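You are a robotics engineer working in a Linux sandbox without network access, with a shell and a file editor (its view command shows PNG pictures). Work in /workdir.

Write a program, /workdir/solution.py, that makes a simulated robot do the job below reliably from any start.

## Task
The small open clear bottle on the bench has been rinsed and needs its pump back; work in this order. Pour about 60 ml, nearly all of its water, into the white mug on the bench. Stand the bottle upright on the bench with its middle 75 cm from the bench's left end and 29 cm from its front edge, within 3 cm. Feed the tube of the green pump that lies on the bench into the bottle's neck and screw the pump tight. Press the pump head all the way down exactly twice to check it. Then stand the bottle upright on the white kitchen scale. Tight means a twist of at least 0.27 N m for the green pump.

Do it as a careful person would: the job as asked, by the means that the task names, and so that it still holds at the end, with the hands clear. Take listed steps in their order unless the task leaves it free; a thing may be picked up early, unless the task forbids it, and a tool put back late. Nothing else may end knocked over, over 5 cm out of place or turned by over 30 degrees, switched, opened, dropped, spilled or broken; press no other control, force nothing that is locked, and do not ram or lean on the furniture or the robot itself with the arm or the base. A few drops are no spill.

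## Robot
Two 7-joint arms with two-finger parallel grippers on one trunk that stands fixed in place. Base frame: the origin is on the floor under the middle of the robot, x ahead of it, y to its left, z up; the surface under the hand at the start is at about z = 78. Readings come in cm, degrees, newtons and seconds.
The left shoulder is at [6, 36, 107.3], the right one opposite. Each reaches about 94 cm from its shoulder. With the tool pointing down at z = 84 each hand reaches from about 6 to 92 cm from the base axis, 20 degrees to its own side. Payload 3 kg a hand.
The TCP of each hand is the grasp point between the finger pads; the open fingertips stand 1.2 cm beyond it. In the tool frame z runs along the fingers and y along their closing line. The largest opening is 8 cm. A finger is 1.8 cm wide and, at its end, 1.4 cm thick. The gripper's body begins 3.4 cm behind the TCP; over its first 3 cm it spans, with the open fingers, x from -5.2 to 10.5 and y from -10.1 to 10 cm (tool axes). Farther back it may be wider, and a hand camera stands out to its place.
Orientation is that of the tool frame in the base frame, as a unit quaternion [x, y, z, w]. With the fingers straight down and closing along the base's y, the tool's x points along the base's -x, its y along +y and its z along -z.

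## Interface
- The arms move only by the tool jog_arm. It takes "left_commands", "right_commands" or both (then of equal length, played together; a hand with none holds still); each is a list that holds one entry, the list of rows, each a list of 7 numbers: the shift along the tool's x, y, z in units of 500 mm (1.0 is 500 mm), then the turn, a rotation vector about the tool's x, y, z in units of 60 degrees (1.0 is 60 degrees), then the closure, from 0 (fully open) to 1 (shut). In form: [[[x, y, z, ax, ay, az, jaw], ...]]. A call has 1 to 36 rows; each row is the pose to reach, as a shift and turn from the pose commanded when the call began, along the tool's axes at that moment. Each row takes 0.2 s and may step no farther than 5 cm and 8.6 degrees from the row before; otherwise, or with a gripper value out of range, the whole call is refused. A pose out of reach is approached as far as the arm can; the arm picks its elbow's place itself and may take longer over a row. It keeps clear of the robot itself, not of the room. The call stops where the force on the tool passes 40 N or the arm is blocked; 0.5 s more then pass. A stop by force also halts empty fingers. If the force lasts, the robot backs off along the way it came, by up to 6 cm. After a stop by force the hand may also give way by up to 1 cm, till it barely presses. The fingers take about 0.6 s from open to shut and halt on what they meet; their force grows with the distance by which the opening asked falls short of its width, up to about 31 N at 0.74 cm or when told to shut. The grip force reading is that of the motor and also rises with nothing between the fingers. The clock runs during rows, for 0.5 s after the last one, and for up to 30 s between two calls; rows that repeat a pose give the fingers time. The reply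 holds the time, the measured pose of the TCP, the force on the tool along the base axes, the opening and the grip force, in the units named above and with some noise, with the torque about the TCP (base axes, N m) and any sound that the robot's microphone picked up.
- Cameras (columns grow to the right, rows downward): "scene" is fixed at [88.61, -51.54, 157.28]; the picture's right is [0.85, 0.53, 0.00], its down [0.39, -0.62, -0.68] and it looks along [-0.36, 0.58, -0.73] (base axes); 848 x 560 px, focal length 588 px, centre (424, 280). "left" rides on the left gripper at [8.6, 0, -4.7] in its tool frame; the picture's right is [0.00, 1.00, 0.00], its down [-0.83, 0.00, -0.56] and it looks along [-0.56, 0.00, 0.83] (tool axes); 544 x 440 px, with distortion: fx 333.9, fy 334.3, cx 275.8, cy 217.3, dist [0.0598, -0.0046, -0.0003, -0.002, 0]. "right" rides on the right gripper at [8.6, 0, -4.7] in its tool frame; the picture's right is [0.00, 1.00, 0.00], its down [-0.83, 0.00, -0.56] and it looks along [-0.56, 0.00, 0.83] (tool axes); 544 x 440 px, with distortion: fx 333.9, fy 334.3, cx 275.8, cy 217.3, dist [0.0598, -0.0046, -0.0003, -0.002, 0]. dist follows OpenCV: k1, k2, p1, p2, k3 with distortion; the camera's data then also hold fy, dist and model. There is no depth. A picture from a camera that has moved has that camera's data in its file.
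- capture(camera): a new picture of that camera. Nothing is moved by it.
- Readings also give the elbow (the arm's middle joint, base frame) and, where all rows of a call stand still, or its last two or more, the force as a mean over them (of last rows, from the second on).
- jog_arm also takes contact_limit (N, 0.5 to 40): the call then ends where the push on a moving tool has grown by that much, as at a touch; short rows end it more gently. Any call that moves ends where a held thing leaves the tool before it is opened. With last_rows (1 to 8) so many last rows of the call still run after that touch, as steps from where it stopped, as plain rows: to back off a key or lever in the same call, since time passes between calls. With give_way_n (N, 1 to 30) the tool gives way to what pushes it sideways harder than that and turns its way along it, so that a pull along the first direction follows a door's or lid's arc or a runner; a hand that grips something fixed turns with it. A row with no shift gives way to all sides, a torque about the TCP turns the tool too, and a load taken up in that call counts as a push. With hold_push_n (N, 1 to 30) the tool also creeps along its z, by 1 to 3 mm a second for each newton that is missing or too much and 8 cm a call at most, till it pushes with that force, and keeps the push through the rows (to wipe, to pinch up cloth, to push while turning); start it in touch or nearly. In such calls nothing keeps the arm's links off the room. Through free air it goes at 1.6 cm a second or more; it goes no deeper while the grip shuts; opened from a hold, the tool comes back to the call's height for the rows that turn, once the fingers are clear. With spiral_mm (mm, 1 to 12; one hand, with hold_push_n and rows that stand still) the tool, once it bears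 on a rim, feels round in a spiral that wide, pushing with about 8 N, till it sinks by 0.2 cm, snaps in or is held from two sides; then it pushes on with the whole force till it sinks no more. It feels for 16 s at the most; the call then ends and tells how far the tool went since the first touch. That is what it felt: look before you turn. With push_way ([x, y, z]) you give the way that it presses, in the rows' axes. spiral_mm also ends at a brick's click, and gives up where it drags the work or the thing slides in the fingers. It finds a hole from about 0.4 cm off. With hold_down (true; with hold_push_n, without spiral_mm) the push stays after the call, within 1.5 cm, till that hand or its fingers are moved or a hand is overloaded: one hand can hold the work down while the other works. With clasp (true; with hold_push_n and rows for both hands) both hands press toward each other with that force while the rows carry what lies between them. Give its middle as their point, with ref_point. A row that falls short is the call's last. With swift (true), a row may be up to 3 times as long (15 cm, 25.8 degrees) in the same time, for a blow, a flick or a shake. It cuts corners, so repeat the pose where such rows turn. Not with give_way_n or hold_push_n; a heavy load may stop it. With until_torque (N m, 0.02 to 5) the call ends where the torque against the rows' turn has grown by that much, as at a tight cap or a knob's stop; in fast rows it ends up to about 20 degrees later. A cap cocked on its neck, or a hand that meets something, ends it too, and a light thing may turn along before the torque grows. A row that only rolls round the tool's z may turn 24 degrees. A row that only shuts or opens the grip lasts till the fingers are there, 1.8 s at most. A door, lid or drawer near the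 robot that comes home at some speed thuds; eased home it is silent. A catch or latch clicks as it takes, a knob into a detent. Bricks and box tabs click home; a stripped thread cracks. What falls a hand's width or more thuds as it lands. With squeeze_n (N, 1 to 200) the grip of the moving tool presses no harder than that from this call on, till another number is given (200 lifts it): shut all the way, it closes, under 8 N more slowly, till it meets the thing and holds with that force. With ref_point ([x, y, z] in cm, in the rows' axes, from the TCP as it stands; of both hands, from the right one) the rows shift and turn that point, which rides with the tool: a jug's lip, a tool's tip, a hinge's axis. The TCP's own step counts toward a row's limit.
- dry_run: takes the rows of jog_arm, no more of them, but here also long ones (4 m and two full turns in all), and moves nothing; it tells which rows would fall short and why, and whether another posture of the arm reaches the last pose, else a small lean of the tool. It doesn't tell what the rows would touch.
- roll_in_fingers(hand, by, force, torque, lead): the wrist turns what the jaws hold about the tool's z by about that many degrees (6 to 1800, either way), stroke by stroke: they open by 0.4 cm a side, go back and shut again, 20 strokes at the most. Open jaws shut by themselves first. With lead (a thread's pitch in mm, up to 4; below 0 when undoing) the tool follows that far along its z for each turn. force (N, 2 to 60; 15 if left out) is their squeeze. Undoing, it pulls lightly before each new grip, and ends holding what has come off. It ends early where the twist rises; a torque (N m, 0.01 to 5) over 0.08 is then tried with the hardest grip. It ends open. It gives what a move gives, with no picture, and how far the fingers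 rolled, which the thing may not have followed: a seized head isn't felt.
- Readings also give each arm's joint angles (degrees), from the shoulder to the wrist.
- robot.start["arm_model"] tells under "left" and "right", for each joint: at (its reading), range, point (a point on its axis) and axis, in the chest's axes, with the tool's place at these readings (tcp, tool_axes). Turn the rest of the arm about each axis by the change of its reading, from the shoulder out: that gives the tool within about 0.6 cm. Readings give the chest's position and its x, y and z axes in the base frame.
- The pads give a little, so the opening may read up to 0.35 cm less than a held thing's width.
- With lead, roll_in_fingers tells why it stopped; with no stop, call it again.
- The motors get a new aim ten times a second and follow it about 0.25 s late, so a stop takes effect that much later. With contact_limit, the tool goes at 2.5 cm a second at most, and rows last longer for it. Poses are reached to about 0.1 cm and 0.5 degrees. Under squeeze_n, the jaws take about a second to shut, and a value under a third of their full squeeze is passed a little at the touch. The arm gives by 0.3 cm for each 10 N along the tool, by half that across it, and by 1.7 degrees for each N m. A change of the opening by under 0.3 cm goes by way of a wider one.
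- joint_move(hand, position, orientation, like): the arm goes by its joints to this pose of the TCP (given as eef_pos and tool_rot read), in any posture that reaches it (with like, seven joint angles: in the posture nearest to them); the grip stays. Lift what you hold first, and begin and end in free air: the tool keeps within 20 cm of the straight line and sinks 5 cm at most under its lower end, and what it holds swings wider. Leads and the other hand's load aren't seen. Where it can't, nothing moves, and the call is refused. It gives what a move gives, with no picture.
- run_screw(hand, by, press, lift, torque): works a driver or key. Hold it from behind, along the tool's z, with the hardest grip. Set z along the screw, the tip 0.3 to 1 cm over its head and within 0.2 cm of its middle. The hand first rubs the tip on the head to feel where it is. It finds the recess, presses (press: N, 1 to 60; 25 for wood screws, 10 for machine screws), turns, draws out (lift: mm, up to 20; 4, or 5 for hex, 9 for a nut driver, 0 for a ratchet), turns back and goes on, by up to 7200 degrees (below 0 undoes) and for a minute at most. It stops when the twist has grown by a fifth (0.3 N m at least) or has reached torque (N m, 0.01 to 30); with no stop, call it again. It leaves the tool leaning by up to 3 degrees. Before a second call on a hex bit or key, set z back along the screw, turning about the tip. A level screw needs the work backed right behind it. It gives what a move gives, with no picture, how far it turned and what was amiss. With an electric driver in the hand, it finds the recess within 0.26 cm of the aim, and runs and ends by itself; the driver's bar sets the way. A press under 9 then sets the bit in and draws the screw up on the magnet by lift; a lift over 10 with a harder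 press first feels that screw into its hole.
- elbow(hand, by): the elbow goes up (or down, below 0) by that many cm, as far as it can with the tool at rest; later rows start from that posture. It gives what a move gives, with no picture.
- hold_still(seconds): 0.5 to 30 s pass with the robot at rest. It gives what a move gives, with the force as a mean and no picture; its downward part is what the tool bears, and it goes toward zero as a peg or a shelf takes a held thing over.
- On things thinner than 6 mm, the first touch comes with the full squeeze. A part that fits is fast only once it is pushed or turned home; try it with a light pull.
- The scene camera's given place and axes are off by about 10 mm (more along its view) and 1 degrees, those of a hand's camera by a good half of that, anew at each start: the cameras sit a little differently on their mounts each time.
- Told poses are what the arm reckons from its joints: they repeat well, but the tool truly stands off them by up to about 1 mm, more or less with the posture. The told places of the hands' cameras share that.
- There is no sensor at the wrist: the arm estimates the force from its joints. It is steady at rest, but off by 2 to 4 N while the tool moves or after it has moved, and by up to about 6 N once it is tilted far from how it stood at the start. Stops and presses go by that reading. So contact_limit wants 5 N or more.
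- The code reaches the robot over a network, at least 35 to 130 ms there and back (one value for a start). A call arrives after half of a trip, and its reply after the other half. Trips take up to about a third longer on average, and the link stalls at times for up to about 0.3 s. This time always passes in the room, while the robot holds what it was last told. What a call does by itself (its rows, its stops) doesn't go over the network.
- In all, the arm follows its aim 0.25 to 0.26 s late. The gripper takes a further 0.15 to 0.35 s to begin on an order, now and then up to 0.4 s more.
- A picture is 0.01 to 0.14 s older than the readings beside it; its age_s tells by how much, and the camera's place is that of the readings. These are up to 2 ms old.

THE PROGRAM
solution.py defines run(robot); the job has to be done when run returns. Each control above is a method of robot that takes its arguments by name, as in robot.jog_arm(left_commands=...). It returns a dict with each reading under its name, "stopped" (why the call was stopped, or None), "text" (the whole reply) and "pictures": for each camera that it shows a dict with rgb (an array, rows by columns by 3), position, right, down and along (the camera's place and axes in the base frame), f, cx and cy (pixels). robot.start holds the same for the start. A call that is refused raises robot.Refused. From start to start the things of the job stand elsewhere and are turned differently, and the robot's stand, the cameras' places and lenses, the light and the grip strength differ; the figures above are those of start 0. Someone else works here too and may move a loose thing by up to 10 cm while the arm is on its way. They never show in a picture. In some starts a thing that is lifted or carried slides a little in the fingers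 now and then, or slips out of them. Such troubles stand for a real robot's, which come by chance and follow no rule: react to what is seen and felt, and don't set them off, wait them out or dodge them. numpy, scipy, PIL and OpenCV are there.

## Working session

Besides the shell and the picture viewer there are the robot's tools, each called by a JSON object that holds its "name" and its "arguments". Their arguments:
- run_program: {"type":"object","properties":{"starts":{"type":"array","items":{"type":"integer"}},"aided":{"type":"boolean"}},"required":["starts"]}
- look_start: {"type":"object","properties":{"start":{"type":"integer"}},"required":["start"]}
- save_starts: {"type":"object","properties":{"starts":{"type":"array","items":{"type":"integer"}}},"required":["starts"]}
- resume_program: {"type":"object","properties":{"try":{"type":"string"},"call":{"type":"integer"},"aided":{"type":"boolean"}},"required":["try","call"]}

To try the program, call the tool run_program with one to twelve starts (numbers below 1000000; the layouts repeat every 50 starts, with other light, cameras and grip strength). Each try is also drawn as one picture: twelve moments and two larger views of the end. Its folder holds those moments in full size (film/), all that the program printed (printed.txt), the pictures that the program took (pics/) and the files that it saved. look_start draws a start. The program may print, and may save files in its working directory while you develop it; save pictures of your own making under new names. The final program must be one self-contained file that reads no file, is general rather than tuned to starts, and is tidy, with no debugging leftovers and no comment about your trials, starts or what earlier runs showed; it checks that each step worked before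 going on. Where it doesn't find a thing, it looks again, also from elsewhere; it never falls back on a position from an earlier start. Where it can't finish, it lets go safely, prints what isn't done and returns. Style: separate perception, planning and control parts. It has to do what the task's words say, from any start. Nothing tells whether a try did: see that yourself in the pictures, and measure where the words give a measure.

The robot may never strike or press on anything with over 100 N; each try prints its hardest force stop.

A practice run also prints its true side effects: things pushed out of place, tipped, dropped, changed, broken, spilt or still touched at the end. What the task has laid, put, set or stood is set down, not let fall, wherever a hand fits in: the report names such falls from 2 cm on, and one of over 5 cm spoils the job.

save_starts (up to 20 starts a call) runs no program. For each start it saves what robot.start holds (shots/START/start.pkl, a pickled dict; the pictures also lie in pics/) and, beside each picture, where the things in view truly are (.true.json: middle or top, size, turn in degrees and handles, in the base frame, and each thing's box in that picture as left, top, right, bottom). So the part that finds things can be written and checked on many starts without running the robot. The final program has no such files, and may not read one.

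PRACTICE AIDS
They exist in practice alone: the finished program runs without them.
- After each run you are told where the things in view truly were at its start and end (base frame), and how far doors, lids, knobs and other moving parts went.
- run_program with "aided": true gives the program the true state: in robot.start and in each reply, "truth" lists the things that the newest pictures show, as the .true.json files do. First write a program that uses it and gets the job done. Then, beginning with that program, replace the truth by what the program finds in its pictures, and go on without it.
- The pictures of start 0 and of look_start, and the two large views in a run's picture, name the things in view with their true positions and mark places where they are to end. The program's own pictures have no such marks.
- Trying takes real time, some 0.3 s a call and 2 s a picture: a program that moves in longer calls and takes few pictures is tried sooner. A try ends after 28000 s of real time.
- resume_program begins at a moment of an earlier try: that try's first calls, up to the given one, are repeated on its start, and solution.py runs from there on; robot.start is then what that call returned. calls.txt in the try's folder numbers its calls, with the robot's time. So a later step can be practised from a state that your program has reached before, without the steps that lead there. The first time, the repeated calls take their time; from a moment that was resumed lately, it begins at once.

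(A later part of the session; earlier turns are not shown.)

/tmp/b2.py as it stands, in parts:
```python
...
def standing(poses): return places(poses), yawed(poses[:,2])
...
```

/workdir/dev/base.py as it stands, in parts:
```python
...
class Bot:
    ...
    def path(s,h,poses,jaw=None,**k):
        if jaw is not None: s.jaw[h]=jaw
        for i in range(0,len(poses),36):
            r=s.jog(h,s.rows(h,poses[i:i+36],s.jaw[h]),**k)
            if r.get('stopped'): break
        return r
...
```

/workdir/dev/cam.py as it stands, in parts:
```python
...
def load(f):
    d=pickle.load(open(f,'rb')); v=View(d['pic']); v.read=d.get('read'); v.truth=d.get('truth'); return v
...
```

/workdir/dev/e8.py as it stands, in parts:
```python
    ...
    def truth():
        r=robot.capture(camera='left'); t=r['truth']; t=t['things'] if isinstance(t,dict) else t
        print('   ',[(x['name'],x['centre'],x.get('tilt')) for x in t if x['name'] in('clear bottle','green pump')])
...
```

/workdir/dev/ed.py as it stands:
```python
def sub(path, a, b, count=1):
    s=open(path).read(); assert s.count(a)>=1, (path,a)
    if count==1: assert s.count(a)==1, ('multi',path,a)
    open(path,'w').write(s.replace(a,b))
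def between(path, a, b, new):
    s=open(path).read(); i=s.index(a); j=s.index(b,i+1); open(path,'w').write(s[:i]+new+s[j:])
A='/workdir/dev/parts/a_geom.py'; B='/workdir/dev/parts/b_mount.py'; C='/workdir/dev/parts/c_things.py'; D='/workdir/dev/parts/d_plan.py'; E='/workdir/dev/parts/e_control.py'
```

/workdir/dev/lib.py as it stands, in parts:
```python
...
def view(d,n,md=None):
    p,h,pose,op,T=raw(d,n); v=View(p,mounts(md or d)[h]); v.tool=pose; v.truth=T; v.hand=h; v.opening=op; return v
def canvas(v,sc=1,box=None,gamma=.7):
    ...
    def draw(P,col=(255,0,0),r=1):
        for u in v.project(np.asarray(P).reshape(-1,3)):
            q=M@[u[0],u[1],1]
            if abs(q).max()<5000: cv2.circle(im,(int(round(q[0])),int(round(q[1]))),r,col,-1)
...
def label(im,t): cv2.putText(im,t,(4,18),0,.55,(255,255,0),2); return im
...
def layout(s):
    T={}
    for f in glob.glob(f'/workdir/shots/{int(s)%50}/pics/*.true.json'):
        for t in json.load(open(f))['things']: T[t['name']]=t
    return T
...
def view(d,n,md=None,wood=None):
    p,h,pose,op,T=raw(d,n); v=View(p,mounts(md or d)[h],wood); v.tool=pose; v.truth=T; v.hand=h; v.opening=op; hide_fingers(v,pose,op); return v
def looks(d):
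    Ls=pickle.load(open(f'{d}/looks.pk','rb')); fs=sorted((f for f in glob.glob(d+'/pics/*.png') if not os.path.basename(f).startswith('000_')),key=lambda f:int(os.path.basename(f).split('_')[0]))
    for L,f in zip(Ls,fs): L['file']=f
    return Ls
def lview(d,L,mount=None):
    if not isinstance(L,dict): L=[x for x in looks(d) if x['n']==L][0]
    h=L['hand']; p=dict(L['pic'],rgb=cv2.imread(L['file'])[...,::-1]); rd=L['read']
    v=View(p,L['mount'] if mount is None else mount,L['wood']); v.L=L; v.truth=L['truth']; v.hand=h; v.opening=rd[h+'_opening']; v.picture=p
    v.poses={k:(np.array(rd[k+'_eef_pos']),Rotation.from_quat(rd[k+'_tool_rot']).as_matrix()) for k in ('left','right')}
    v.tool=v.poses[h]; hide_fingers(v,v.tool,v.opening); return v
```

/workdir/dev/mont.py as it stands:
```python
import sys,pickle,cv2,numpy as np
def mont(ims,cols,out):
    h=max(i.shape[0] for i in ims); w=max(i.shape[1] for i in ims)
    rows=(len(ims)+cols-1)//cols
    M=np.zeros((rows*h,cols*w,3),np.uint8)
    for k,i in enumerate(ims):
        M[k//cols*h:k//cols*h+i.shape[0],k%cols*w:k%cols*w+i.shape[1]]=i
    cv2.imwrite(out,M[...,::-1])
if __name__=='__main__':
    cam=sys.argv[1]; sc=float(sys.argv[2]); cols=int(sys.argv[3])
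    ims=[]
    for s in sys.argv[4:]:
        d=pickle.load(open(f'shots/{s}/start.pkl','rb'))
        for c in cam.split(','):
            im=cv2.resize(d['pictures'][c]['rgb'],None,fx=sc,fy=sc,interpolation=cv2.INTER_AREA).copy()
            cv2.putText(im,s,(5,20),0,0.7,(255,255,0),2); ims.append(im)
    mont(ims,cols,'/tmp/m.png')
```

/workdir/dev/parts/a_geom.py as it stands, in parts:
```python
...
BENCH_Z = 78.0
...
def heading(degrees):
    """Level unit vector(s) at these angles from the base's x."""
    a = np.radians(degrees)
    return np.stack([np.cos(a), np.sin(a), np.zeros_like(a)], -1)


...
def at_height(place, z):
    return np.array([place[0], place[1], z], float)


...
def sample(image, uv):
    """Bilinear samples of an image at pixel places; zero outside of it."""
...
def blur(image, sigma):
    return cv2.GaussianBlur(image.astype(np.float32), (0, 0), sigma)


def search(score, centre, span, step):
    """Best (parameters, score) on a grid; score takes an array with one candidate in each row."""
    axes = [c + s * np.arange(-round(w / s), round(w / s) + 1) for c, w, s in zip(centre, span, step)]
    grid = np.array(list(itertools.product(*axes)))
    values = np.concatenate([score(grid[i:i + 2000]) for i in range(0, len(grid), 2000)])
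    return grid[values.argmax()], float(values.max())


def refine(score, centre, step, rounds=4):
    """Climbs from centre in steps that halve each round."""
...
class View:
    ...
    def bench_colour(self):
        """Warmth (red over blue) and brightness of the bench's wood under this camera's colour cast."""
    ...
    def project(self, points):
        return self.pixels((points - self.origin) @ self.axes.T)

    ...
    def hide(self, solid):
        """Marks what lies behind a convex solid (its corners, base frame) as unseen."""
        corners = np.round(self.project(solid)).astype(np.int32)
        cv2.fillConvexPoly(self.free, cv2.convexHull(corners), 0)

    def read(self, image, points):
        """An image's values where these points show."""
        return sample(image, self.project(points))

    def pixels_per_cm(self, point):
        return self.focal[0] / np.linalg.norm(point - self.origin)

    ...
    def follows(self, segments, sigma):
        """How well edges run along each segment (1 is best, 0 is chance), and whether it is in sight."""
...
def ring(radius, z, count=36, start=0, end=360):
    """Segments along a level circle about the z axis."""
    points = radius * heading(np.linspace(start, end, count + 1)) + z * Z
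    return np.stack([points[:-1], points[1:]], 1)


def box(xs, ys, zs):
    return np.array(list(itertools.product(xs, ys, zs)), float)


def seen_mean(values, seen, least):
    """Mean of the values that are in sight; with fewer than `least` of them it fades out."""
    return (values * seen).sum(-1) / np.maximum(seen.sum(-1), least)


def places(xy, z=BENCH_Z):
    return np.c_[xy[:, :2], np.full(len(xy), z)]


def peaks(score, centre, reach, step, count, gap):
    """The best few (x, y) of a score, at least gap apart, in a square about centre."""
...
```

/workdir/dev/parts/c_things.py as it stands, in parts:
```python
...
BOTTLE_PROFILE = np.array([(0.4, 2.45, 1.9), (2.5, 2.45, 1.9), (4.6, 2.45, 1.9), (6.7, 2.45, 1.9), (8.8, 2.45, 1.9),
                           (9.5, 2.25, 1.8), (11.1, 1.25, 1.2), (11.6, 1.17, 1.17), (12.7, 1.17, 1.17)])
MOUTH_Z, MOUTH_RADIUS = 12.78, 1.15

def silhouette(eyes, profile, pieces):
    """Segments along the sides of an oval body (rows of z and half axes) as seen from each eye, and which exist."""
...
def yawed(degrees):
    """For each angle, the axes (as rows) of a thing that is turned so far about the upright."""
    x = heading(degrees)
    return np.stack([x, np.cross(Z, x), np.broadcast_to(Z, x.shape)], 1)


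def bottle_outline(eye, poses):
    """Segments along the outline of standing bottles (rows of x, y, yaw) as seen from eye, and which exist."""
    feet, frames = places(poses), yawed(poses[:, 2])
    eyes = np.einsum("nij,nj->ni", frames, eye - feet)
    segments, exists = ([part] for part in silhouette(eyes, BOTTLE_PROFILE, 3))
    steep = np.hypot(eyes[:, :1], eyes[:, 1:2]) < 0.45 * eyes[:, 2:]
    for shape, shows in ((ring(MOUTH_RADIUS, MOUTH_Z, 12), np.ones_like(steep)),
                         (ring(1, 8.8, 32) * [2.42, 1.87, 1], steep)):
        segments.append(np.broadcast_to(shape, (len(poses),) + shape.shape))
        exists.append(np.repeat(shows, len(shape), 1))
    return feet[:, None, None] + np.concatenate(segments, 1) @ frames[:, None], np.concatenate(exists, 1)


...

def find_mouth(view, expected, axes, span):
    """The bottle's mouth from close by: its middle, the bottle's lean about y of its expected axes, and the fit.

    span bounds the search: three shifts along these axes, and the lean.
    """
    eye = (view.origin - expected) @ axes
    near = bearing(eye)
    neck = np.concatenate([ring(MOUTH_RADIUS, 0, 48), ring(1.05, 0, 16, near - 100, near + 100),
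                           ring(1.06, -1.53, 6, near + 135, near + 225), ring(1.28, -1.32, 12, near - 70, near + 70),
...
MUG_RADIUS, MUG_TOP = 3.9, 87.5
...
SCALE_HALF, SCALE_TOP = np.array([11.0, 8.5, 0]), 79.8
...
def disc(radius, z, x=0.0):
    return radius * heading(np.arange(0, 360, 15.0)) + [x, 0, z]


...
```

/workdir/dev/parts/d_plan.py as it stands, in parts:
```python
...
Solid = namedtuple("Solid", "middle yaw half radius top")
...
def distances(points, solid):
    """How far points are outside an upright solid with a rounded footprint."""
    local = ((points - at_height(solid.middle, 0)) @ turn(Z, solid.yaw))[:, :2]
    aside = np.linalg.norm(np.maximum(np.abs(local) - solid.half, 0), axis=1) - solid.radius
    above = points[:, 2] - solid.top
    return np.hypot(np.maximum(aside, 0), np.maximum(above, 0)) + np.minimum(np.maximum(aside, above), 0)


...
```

View /tmp/m.png

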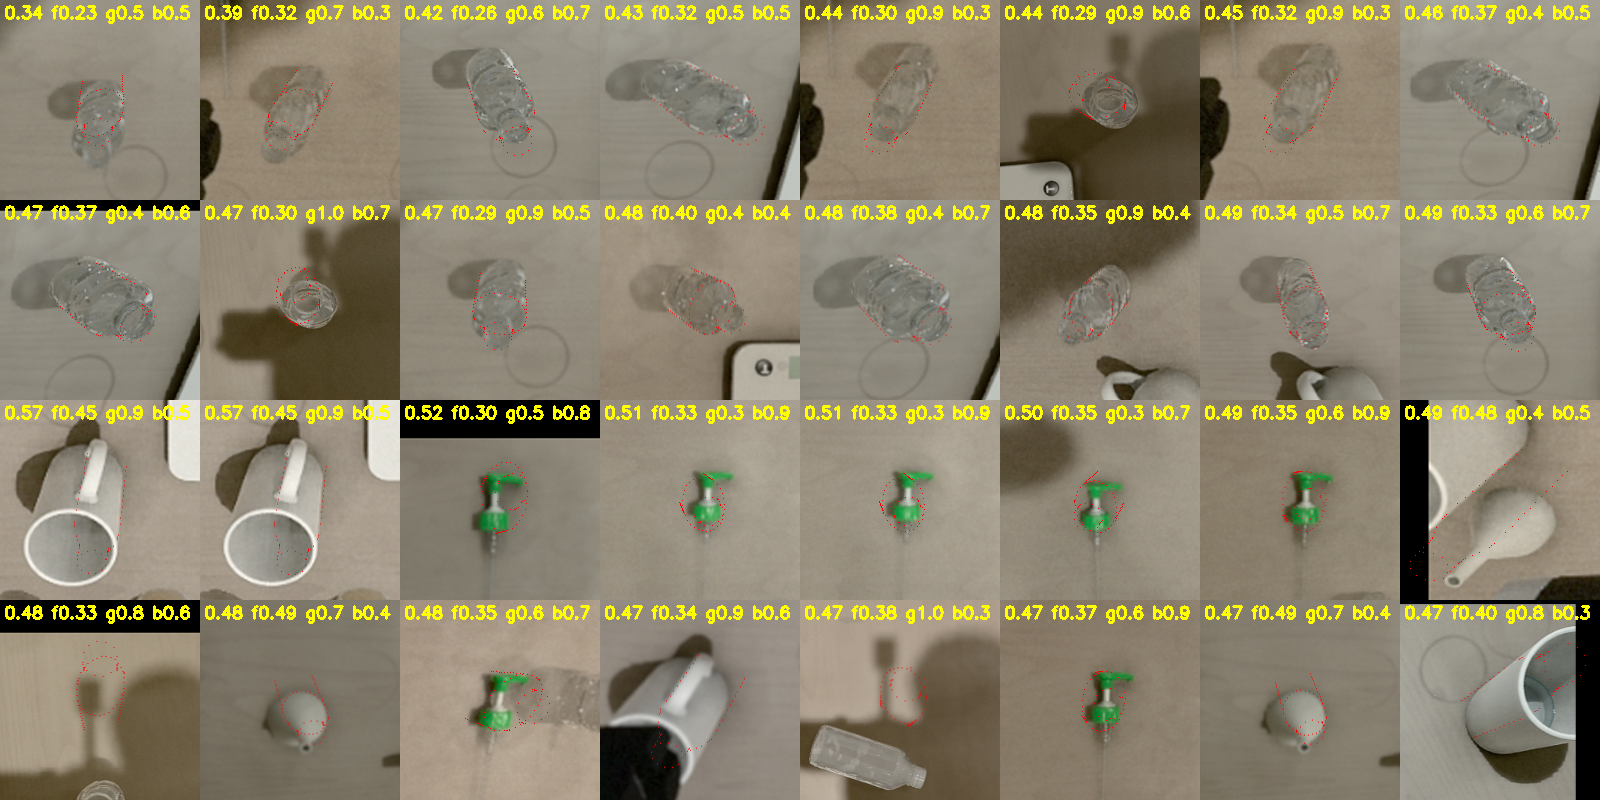

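```bash
cd /workdir && python - <<'EOF'
exec(open('dev/ed.py').read())
between(C,'def bottle_outline(','def find_mouth(','''def standing(poses):
    """Feet and axes (as rows) of bottles that stand at these (x, y, yaw)."""
    return places(poses), yawed(poses[:, 2])


def lying(poses):
    """Feet and axes (as rows) of bottles that lie at these (x, y of the middle, direction of the mouth, roll)."""
    along = heading(poses[:, 2])
    flat = np.stack([np.cross(Z, along), np.broadcast_to(Z, along.shape), along], 1)
    return places(poses, LYING_Z) - MOUTH_Z / 2 * along, yawed(poses[:, 3]) @ flat


def bottle_outline(eye, feet, frames):
    """Segments along the outline of these bottles as seen from eye, and which of them exist."""
    eyes = np.einsum("nij,nj->ni", frames, eye - feet)
    segments, exists = ([part] for part in silhouette(eyes, BOTTLE_PROFILE, 3))
    steep = np.hypot(eyes[:, :1], eyes[:, 1:2]) < 0.45 * eyes[:, 2:]
    for shape, shows in ((ring(MOUTH_RADIUS, MOUTH_Z, 12), np.ones_like(steep)),
                         (ring(1, 8.8, 32) * [2.42, 1.87, 1], steep)):
        segments.append(np.broadcast_to(shape, (len(feet),) + shape.shape))
        exists.append(np.repeat(shows, len(shape), 1))
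    return feet[:, None, None] + np.concatenate(segments, 1) @ frames[:, None], np.concatenate(exists, 1)


def fit_outline(view, placed, start, span, grid, step):
    """The bottle's pose, as placed takes it, by its outline, and the fit; first on a grid, then in finer steps."""
    def fit(spread):
        def score(poses):
            segments, exists = bottle_outline(view.origin, *placed(poses))
            values, seen = view.follows(segments, spread * view.pixels_per_cm(at_height(start, 85)))
            return seen_mean(values, seen * exists, 0.85 * exists.sum(1))
        return score

    pose, _ = search(fit(0.2), start, span, grid)
    pose, _ = refine(fit(0.12), pose, step, 2)
    return refine(fit(0.04), pose, np.array(step) / 2.5, 2)


def fit_bottle(view, near, reach):
    return fit_outline(view, standing, [*near[:2], 0], [reach, reach, 60], [0.3, 0.3, 60], [0.15, 0.15, 30])


def glassy(view, near):
    """An image that is high on clear plastic: greyer than the wood about it, streaky, and not white, dark or green."""
    size = view.pixels_per_cm(at_height(near, 83))
    warmth = blur(view.warmth, 0.25 * size)
    patch = cv2.getStructuringElement(cv2.MORPH_ELLIPSE, (int(3.75 * size) | 1,) * 2)
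    wood = cv2.resize(cv2.morphologyEx(warmth[::2, ::2], cv2.MORPH_CLOSE, patch), warmth.shape[::-1])
    grey = np.clip((wood - warmth - 0.02) / 0.06, 0, 1)
    slope = np.linalg.norm(view.slope(0.8), axis=2)
    streaky = np.clip(slope / np.percentile(slope, 40) / 4 - 0.6, 0, 1)
    light = blur(view.light, 0.5 * size) - view.wood_light
    other = np.clip((light - 0.1) / 0.3, 0, 1) + np.clip(-2 * light - 1, 0, 1) + 1.5 * blur(view.green > 0.2, 0.6 * size)
    clear = 0.3 * grey + 0.15 * streaky
    return blur(clear, 0.6 * size) - 1.2 * blur(clear, 3.5 * size) - 0.7 * other


def along_axis(view, image, feet, frames):
    """An image's mean along each bottle's axis."""
    axis = feet[:, None] + np.arange(1.5, 10, 2)[:, None] * frames[:, None, 2]
    return seen_mean(view.read(image, axis), view.read(view.free, axis), 5)


def find_bottle(view, near, reach, allowed):
    """The standing bottle's (x, y, yaw) from above, by its glassy look and its outline, and the fit."""
    image = glassy(view, near)

    def glass(xy):
        return np.where(allowed(xy), along_axis(view, image, *standing(places(xy, 0))), -np.inf)

    fits = [fit_bottle(view, xy, 2.1) for xy in peaks(glass, near, reach, 0.7, 4, 4)]
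    return max(((pose, fit + glass(pose[None])[0]) for pose, fit in fits), key=lambda f: f[1], default=(None, 0))


def find_fallen_bottle(view, near, reach, allowed):
    """The lying bottle's (x, y, direction of the mouth, roll), and the fit."""
    image, directions = glassy(view, near), np.arange(0, 360, 20.0)

    def glass(xy):
        poses = np.array([(x, y, direction, 0) for x, y in xy for direction in directions])
        return along_axis(view, image, *lying(poses)).reshape(len(xy), -1)

    fits = [fit_outline(view, lying, [*xy, directions[glass([xy]).argmax()] + flip, 0], [2.5, 2.5, 12, 0],
                        [0.5, 0.5, 6, 1], [0.25, 0.25, 3, 45])
            for xy in peaks(lambda xy: np.where(allowed(xy), glass(xy).max(1), -np.inf), near, reach, 1.2, 3, 6)
            for flip in (0, 180)]
    return max(((pose, fit + 2 * along_axis(view, image, *lying(pose[None]))[0]) for pose, fit in fits),
               key=lambda f: f[1], default=(None, 0))


''')
sub(C,'MOUTH_Z, MOUTH_RADIUS = 12.78, 1.15','MOUTH_Z, MOUTH_RADIUS, LYING_Z = 12.78, 1.15, BENCH_Z + 2.0')
EOF
cat > /tmp/b5.py <<'EOF'
exec(open('/workdir/dev/lib.py').read())
def job(a):
    d,L=a; v=lview(d,L); T=layout(d.split('start')[1]); goal=np.array(T['bench']['top'])+[-22,5,0]; mug=(np.array(T['mug']['centre'])-1.9*heading(T['mug']['yaw']))
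    S=[Solid(mug,0,0,MUG_RADIUS,99),Solid(goal+[12,23,0],0,SCALE_HALF[:2],0,99)]
    allowed=lambda xy:np.all([distances(places(xy),s)>1.5 for s in S]+[abs(xy[:,0]-goal[0])<27],0)
    B=v.truth['clear bottle']; c=np.array(B['centre']); top=v.origin[2]<115
    uv=v.project(c+box((-4,4),(-4,4),(0,))); vis=sample(v.free,uv).min()>.9
    v.hide(at_height(mug,0)+np.vstack([disc(MUG_RADIUS,z) for z in (78,MUG_TOP)]))
    a=(v,c+[3,-2,0] if top else goal,14 if top else 30,allowed); t=time.time(); s=find_bottle(*a); t1=time.time(); l=find_fallen_bottle(*a)
    return dict(d=d,n=L['n'],top=top,c=c,tilt=B['tilt'],vis=vis,full=L['where'].startswith('pour'),s=s,l=l,t=(t1-t,time.time()-t1))
J=[]
for d in sorted(glob.glob('runs/01[2-5]*')):
    if not os.path.exists(d+'/looks.pk'): continue
    for L in looks(d):
        if 'clear bottle' in L['truth'] and (L['where']=='' and '015' in d or any(f[0]=='find_bottle' for f in L.get('found',[]))): J.append((d,L))
from multiprocessing import Pool
R=Pool(2).map(job,J); pickle.dump(R,open('/tmp/b5.pk','wb')); print(np.mean([r['t'] for r in R],0))
EOF
cat > /tmp/b6.py <<'EOF'
import pickle,numpy as np
np.set_printoptions(precision=2,suppress=True,linewidth=200)
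R=pickle.load(open('/tmp/b5.pk','rb')); dist=lambda r,k: 99 if r[k][0] is None else np.hypot(*(r[k][0][:2]-r['c'][:2]))
for top in (True,False):
    Q=[r for r in R if r['top']==top]; print('top' if top else 'survey')
    for k in 'sl':
        is_=lambda r:(r['tilt']<10)==(k=='s')
        for full in ((True,False) if k=='s' else (False,)):
            p=np.sort([r[k][1] for r in Q if is_(r) and dist(r,k)<2.5 and r['vis'] and r['full']==full]); print(' ',k,'full' if full else 'empty',len(p),p[:8],'med %.2f'%np.median(p),'err',np.percentile([dist(r,k) for r in Q if is_(r) and dist(r,k)<2.5 and r['vis']],[50,90,100]))
        print('    missed',[(r['d'][5:],r['n'],round(r[k][1],2),round(dist(r,k),1)) for r in Q if is_(r) and dist(r,k)>=2.5 and r['vis']])
        print('    false far',np.sort([r[k][1] for r in Q if dist(r,k)>8])[-6:],'other posture',np.sort([r[k][1] for r in Q if not is_(r) and dist(r,k)<8])[-6:])
    print('  l-s standing',np.sort([r['l'][1]-r['s'][1] for r in Q if r['tilt']<10 and r['vis']])[-6:],'lying',np.sort([r['l'][1]-r['s'][1] for r in Q if r['tilt']>10 and r['vis']])[:6])
g={}
for r in R:
    if not r['top'] and not r['full']: g.setdefault((r['d'][5:],r['tilt']<10),[]).append(r['s' if r['tilt']<10 else 'l'][1])
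print({k[0][-3:]+('s' if k[1] else 'l'):round(float(max(v)),2) for k,v in g.items()})
EOF
OMP_NUM_THREADS=1 OPENBLAS_NUM_THREADS=1 python /tmp/b5.py; python /tmp/b6.py | sed 's/np.float[0-9]*//g'
```

```text
[0.19 0.31]
top
  s full 18 [0.69 0.7  0.8  0.85 0.86 0.88 0.88 0.88] med 0.89 err [0.13 0.23 0.53]
  s empty 62 [0.56 0.58 0.58 0.62 0.62 0.63 0.64 0.65] med 0.85 err [0.13 0.23 0.53]
    missed []
    false far [0.14 0.18] other posture [0.52 0.52 0.54 0.55 0.55 0.56]
  l empty 18 [0.45 0.64 0.7  0.78 0.8  0.85 0.85 0.88] med 0.90 err [0.23 0.4  0.44]
    missed [('015_start100', 152, (0.2), (20.9)), ('015_start116', 148, (0.31), (8.8))]
    false far [0.55 0.55 0.62 0.63 0.64 0.76] other posture [0.66 0.66 0.67 0.67 0.67 0.69]
  l-s standing [-0.14 -0.12 -0.1  -0.08 -0.01  0.03] lying [-0.23  0.02  0.12  0.24  0.25  0.3 ]
survey
  s full 18 [0.65 0.69 0.72 0.73 0.73 0.74 0.75 0.78] med 0.79 err [0.31 0.74 1.82]
  s empty 79 [0.33 0.42 0.43 0.44 0.46 0.46 0.47 0.47] med 0.62 err [0.31 0.74 1.82]
    missed []
    false far [0.44 0.46 0.47 0.48 0.48 0.48] other posture [0.56 0.56 0.56 0.56 0.57 0.61]
  l empty 53 [0.45 0.65 0.67 0.68 0.69 0.7  0.71 0.72] med 0.85 err [0.45 0.91 1.79]
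    missed []
    false far [0.45 0.49 0.49 0.5  0.53 0.55] other posture [0.68 0.7  0.71 0.75 0.77 0.78]
  l-s standing [0.09 0.1  0.1  0.11 0.11 0.16] lying [0.   0.19 0.2  0.26 0.26 0.31]
{'t60l': 0.93, 't55s': 0.65, '100s': 0.75, '100l': 0.77, '102s': 0.86, '103s': 0.8, '103l': 1.07, '104s': 0.72, '104l': 1.07, '105s': 0.84, '105l': 1.02, '107s': 0.72, '114s': 0.82, '114l': 1.01, '116s': 0.88, '116l': 0.89, '117s': 0.76, '117l': 0.99, '119s': 0.76, '119l': 0.99}
```

```bash
cd /workdir && grep -n "^def " dev/parts/c_things.py | tr '\n' ' ' && cat > /tmp/v.py <<'EOF'
exec(open('/workdir/dev/lib.py').read())
R=pickle.load(open('/tmp/b5.pk','rb'))
dist=lambda r,k: 99 if r[k][0] is None else np.hypot(*(r[k][0][:2]-r['c'][:2]))
Q=sorted([r for r in R if r['top'] and r['tilt']>10 and r['vis']],key=lambda r:r['l'][1])[:3]+sorted([r for r in R if r['top'] and dist(r,'l')>8],key=lambda r:-r['l'][1])[:1]
ims=[];gs=[]
for r in Q:
    v=lview(r['d'],r['n']); im,draw=canvas(v); sg,e=bottle_outline(v.origin,*lying(r['l'][0][None])); draw(sg[0][e[0]][:,0])
    ims.append(label(im,'%s %d l%.2f wl%.2f med%.2f'%(r['d'][5:],r['n'],r['l'][1],v.wood_light,np.median(v.light))))
    gs.append(np.dstack([np.clip(glassy(v,r['c'])*400+128,0,255)]*3).astype(np.uint8))
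mont([cv2.resize(i,None,fx=.7,fy=.7,interpolation=cv2.INTER_AREA) for i in ims+gs],4,'/tmp/m.png')
EOF
python /tmp/v.py
```

```text
3:def hide_fingers(view, tool, opening): 11:def find_bench_corner(view): 44:def silhouette(eyes, profile, pieces): 58:def yawed(degrees): 64:def standing(poses): 69:def lying(poses): 76:def bottle_outline(eye, feet, frames): 88:def fit_outline(view, placed, start, span, grid, step): 102:def fit_bottle(view, near, reach): 106:def glassy(view, near): 121:def along_axis(view, image, feet, frames): 127:def find_bottle(view, near, reach, allowed): 138:def find_fallen_bottle(view, near, reach, allowed): 154:def find_mouth(view, expected, axes, span): 194:def find_mug(view, near, reach, allowed, share=0.85): 217:def find_scale(view, near, reach, share=0.85, yaws=(0, 90)): 244:def disc(radius, z, x=0.0): 252:def pump_parts(): 262:def fit_pump(view, pose_of, starts, steps): 297:def lying_pump(parameters): 304:def green_patches(view, near, reach, z): 317:def fit_lying_pump(view, starts): 321:def find_pump(view, near, reach): 329:def find_collar(view, expected, axes): 359:def find_capped_bottle(view, near, reach, ground): 369:def find_held_pump(view, tool): 
```

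View /tmp/m.png

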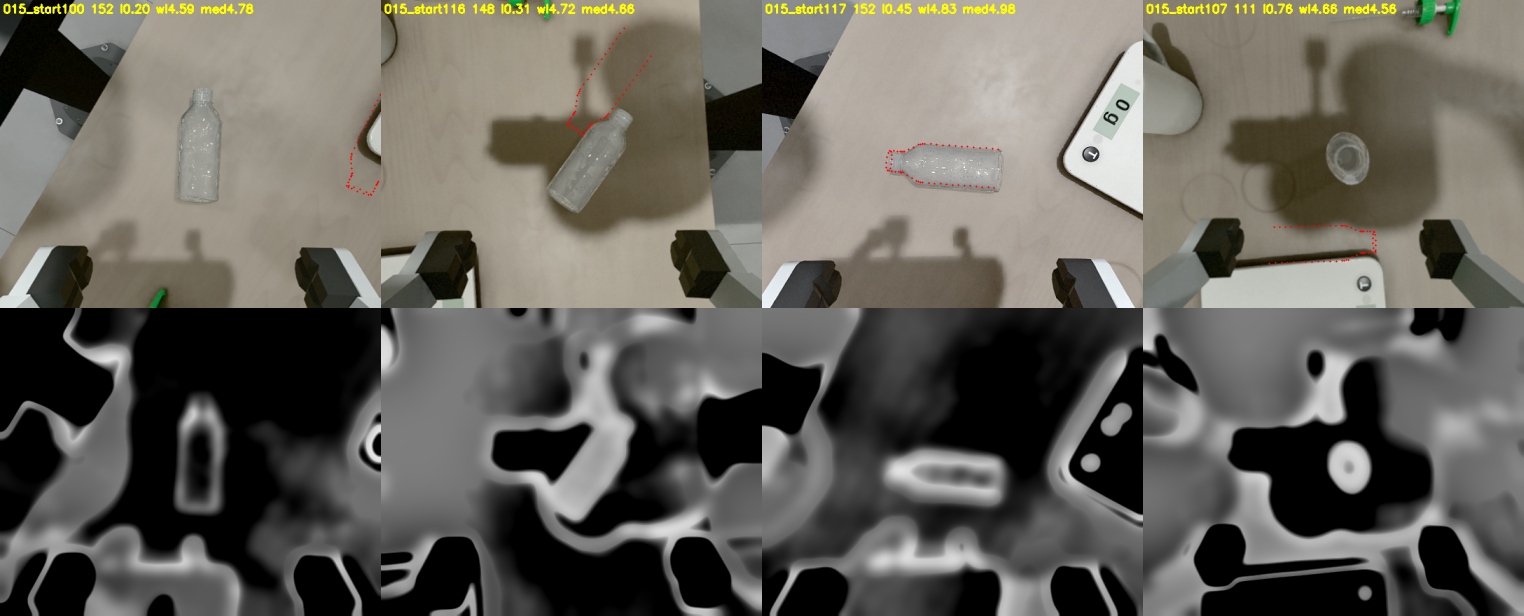

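```bash
cd /workdir && python - <<'EOF'
exec(open('dev/ed.py').read())
sub(C,'''    light = blur(view.light, 0.5 * size) - view.wood_light
    other = np.clip((light - 0.1) / 0.3, 0, 1) + np.clip(-2 * light - 1, 0, 1) + 1.5 * blur(view.green > 0.2, 0.6 * size)
    clear = 0.3 * grey + 0.15 * streaky
    return blur(clear, 0.6 * size) - 1.2 * blur(clear, 3.5 * size) - 0.7 * other
''','''    light, (low, high) = blur(view.light, 0.5 * size), sorted((view.wood_light, view.bench_colour()[1]))
    other = np.clip((light - high - 0.13) / 0.3, 0, 1) + np.clip(2 * (low - light) - 1, 0, 1)
    clear = 0.3 * grey + 0.15 * streaky
    return blur(clear - (view.green > 0.2), 0.6 * size) - 1.2 * blur(clear, 3.5 * size) - 0.7 * other
''')
sub(C,'image, directions = glassy(view, near), np.arange(0, 360, 20.0)','image, directions = glassy(view, near) + 0.3 * blur(view.neutral, 3) - 0.15, np.arange(0, 180, 20.0)')
sub(C,'near, reach, 1.2, 3, 6)','near, reach, 1.2, 4, 5)')
EOF
OMP_NUM_THREADS=1 OPENBLAS_NUM_THREADS=1 python /tmp/b5.py; python /tmp/b6.py | sed 's/np.float[0-9]*//g'
```

```text
[0.18 0.37]
top
  s full 18 [0.69 0.7  0.85 0.85 0.86 0.88 0.88 0.88] med 0.89 err [0.13 0.23 0.53]
  s empty 62 [0.58 0.58 0.62 0.62 0.64 0.68 0.69 0.7 ] med 0.89 err [0.13 0.23 0.53]
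    missed []
    false far [0.14] other posture [0.53 0.54 0.54 0.55 0.55 0.56]
  l empty 20 [0.69 0.79 0.8  0.81 0.82 0.84 0.87 0.9 ] med 0.93 err [0.23 0.37 0.51]
    missed []
    false far [0.32 0.33 0.34 0.35 0.36 0.42] other posture [0.59 0.6  0.61 0.63 0.63 0.66]
  l-s standing [-0.27 -0.25 -0.24 -0.23 -0.2  -0.08] lying [0.26 0.3  0.32 0.34 0.35 0.36]
survey
  s full 18 [0.65 0.69 0.72 0.73 0.73 0.74 0.75 0.78] med 0.79 err [0.31 0.72 1.8 ]
  s empty 78 [0.42 0.43 0.44 0.46 0.46 0.47 0.47 0.47] med 0.62 err [0.31 0.72 1.8 ]
    missed [('015_start102', 81, (0.35), (21.5))]
    false far [0.47 0.48 0.49 0.51 0.51 0.52] other posture [0.56 0.56 0.56 0.56 0.56 0.61]
  l empty 53 [0.58 0.66 0.7  0.72 0.74 0.76 0.77 0.77] med 0.88 err [0.4  1.   1.79]
    missed []
    false far [0.41 0.42 0.44 0.47 0.52 0.53] other posture [0.51 0.52 0.52 0.55 0.58 0.65]
  l-s standing [-0.09 -0.07 -0.06 -0.06 -0.04 -0.03] lying [0.11 0.29 0.3  0.31 0.32 0.33]
{'t60l': 1.0, 't55s': 0.65, '100s': 0.75, '100l': 0.86, '102s': 0.86, '103s': 0.8, '103l': 1.17, '104s': 0.72, '104l': 1.06, '105s': 0.84, '105l': 1.0, '107s': 0.72, '114s': 0.82, '114l': 1.09, '116s': 0.88, '116l': 1.07, '117s': 0.76, '117l': 1.0, '119s': 0.76, '119l': 1.0}
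```

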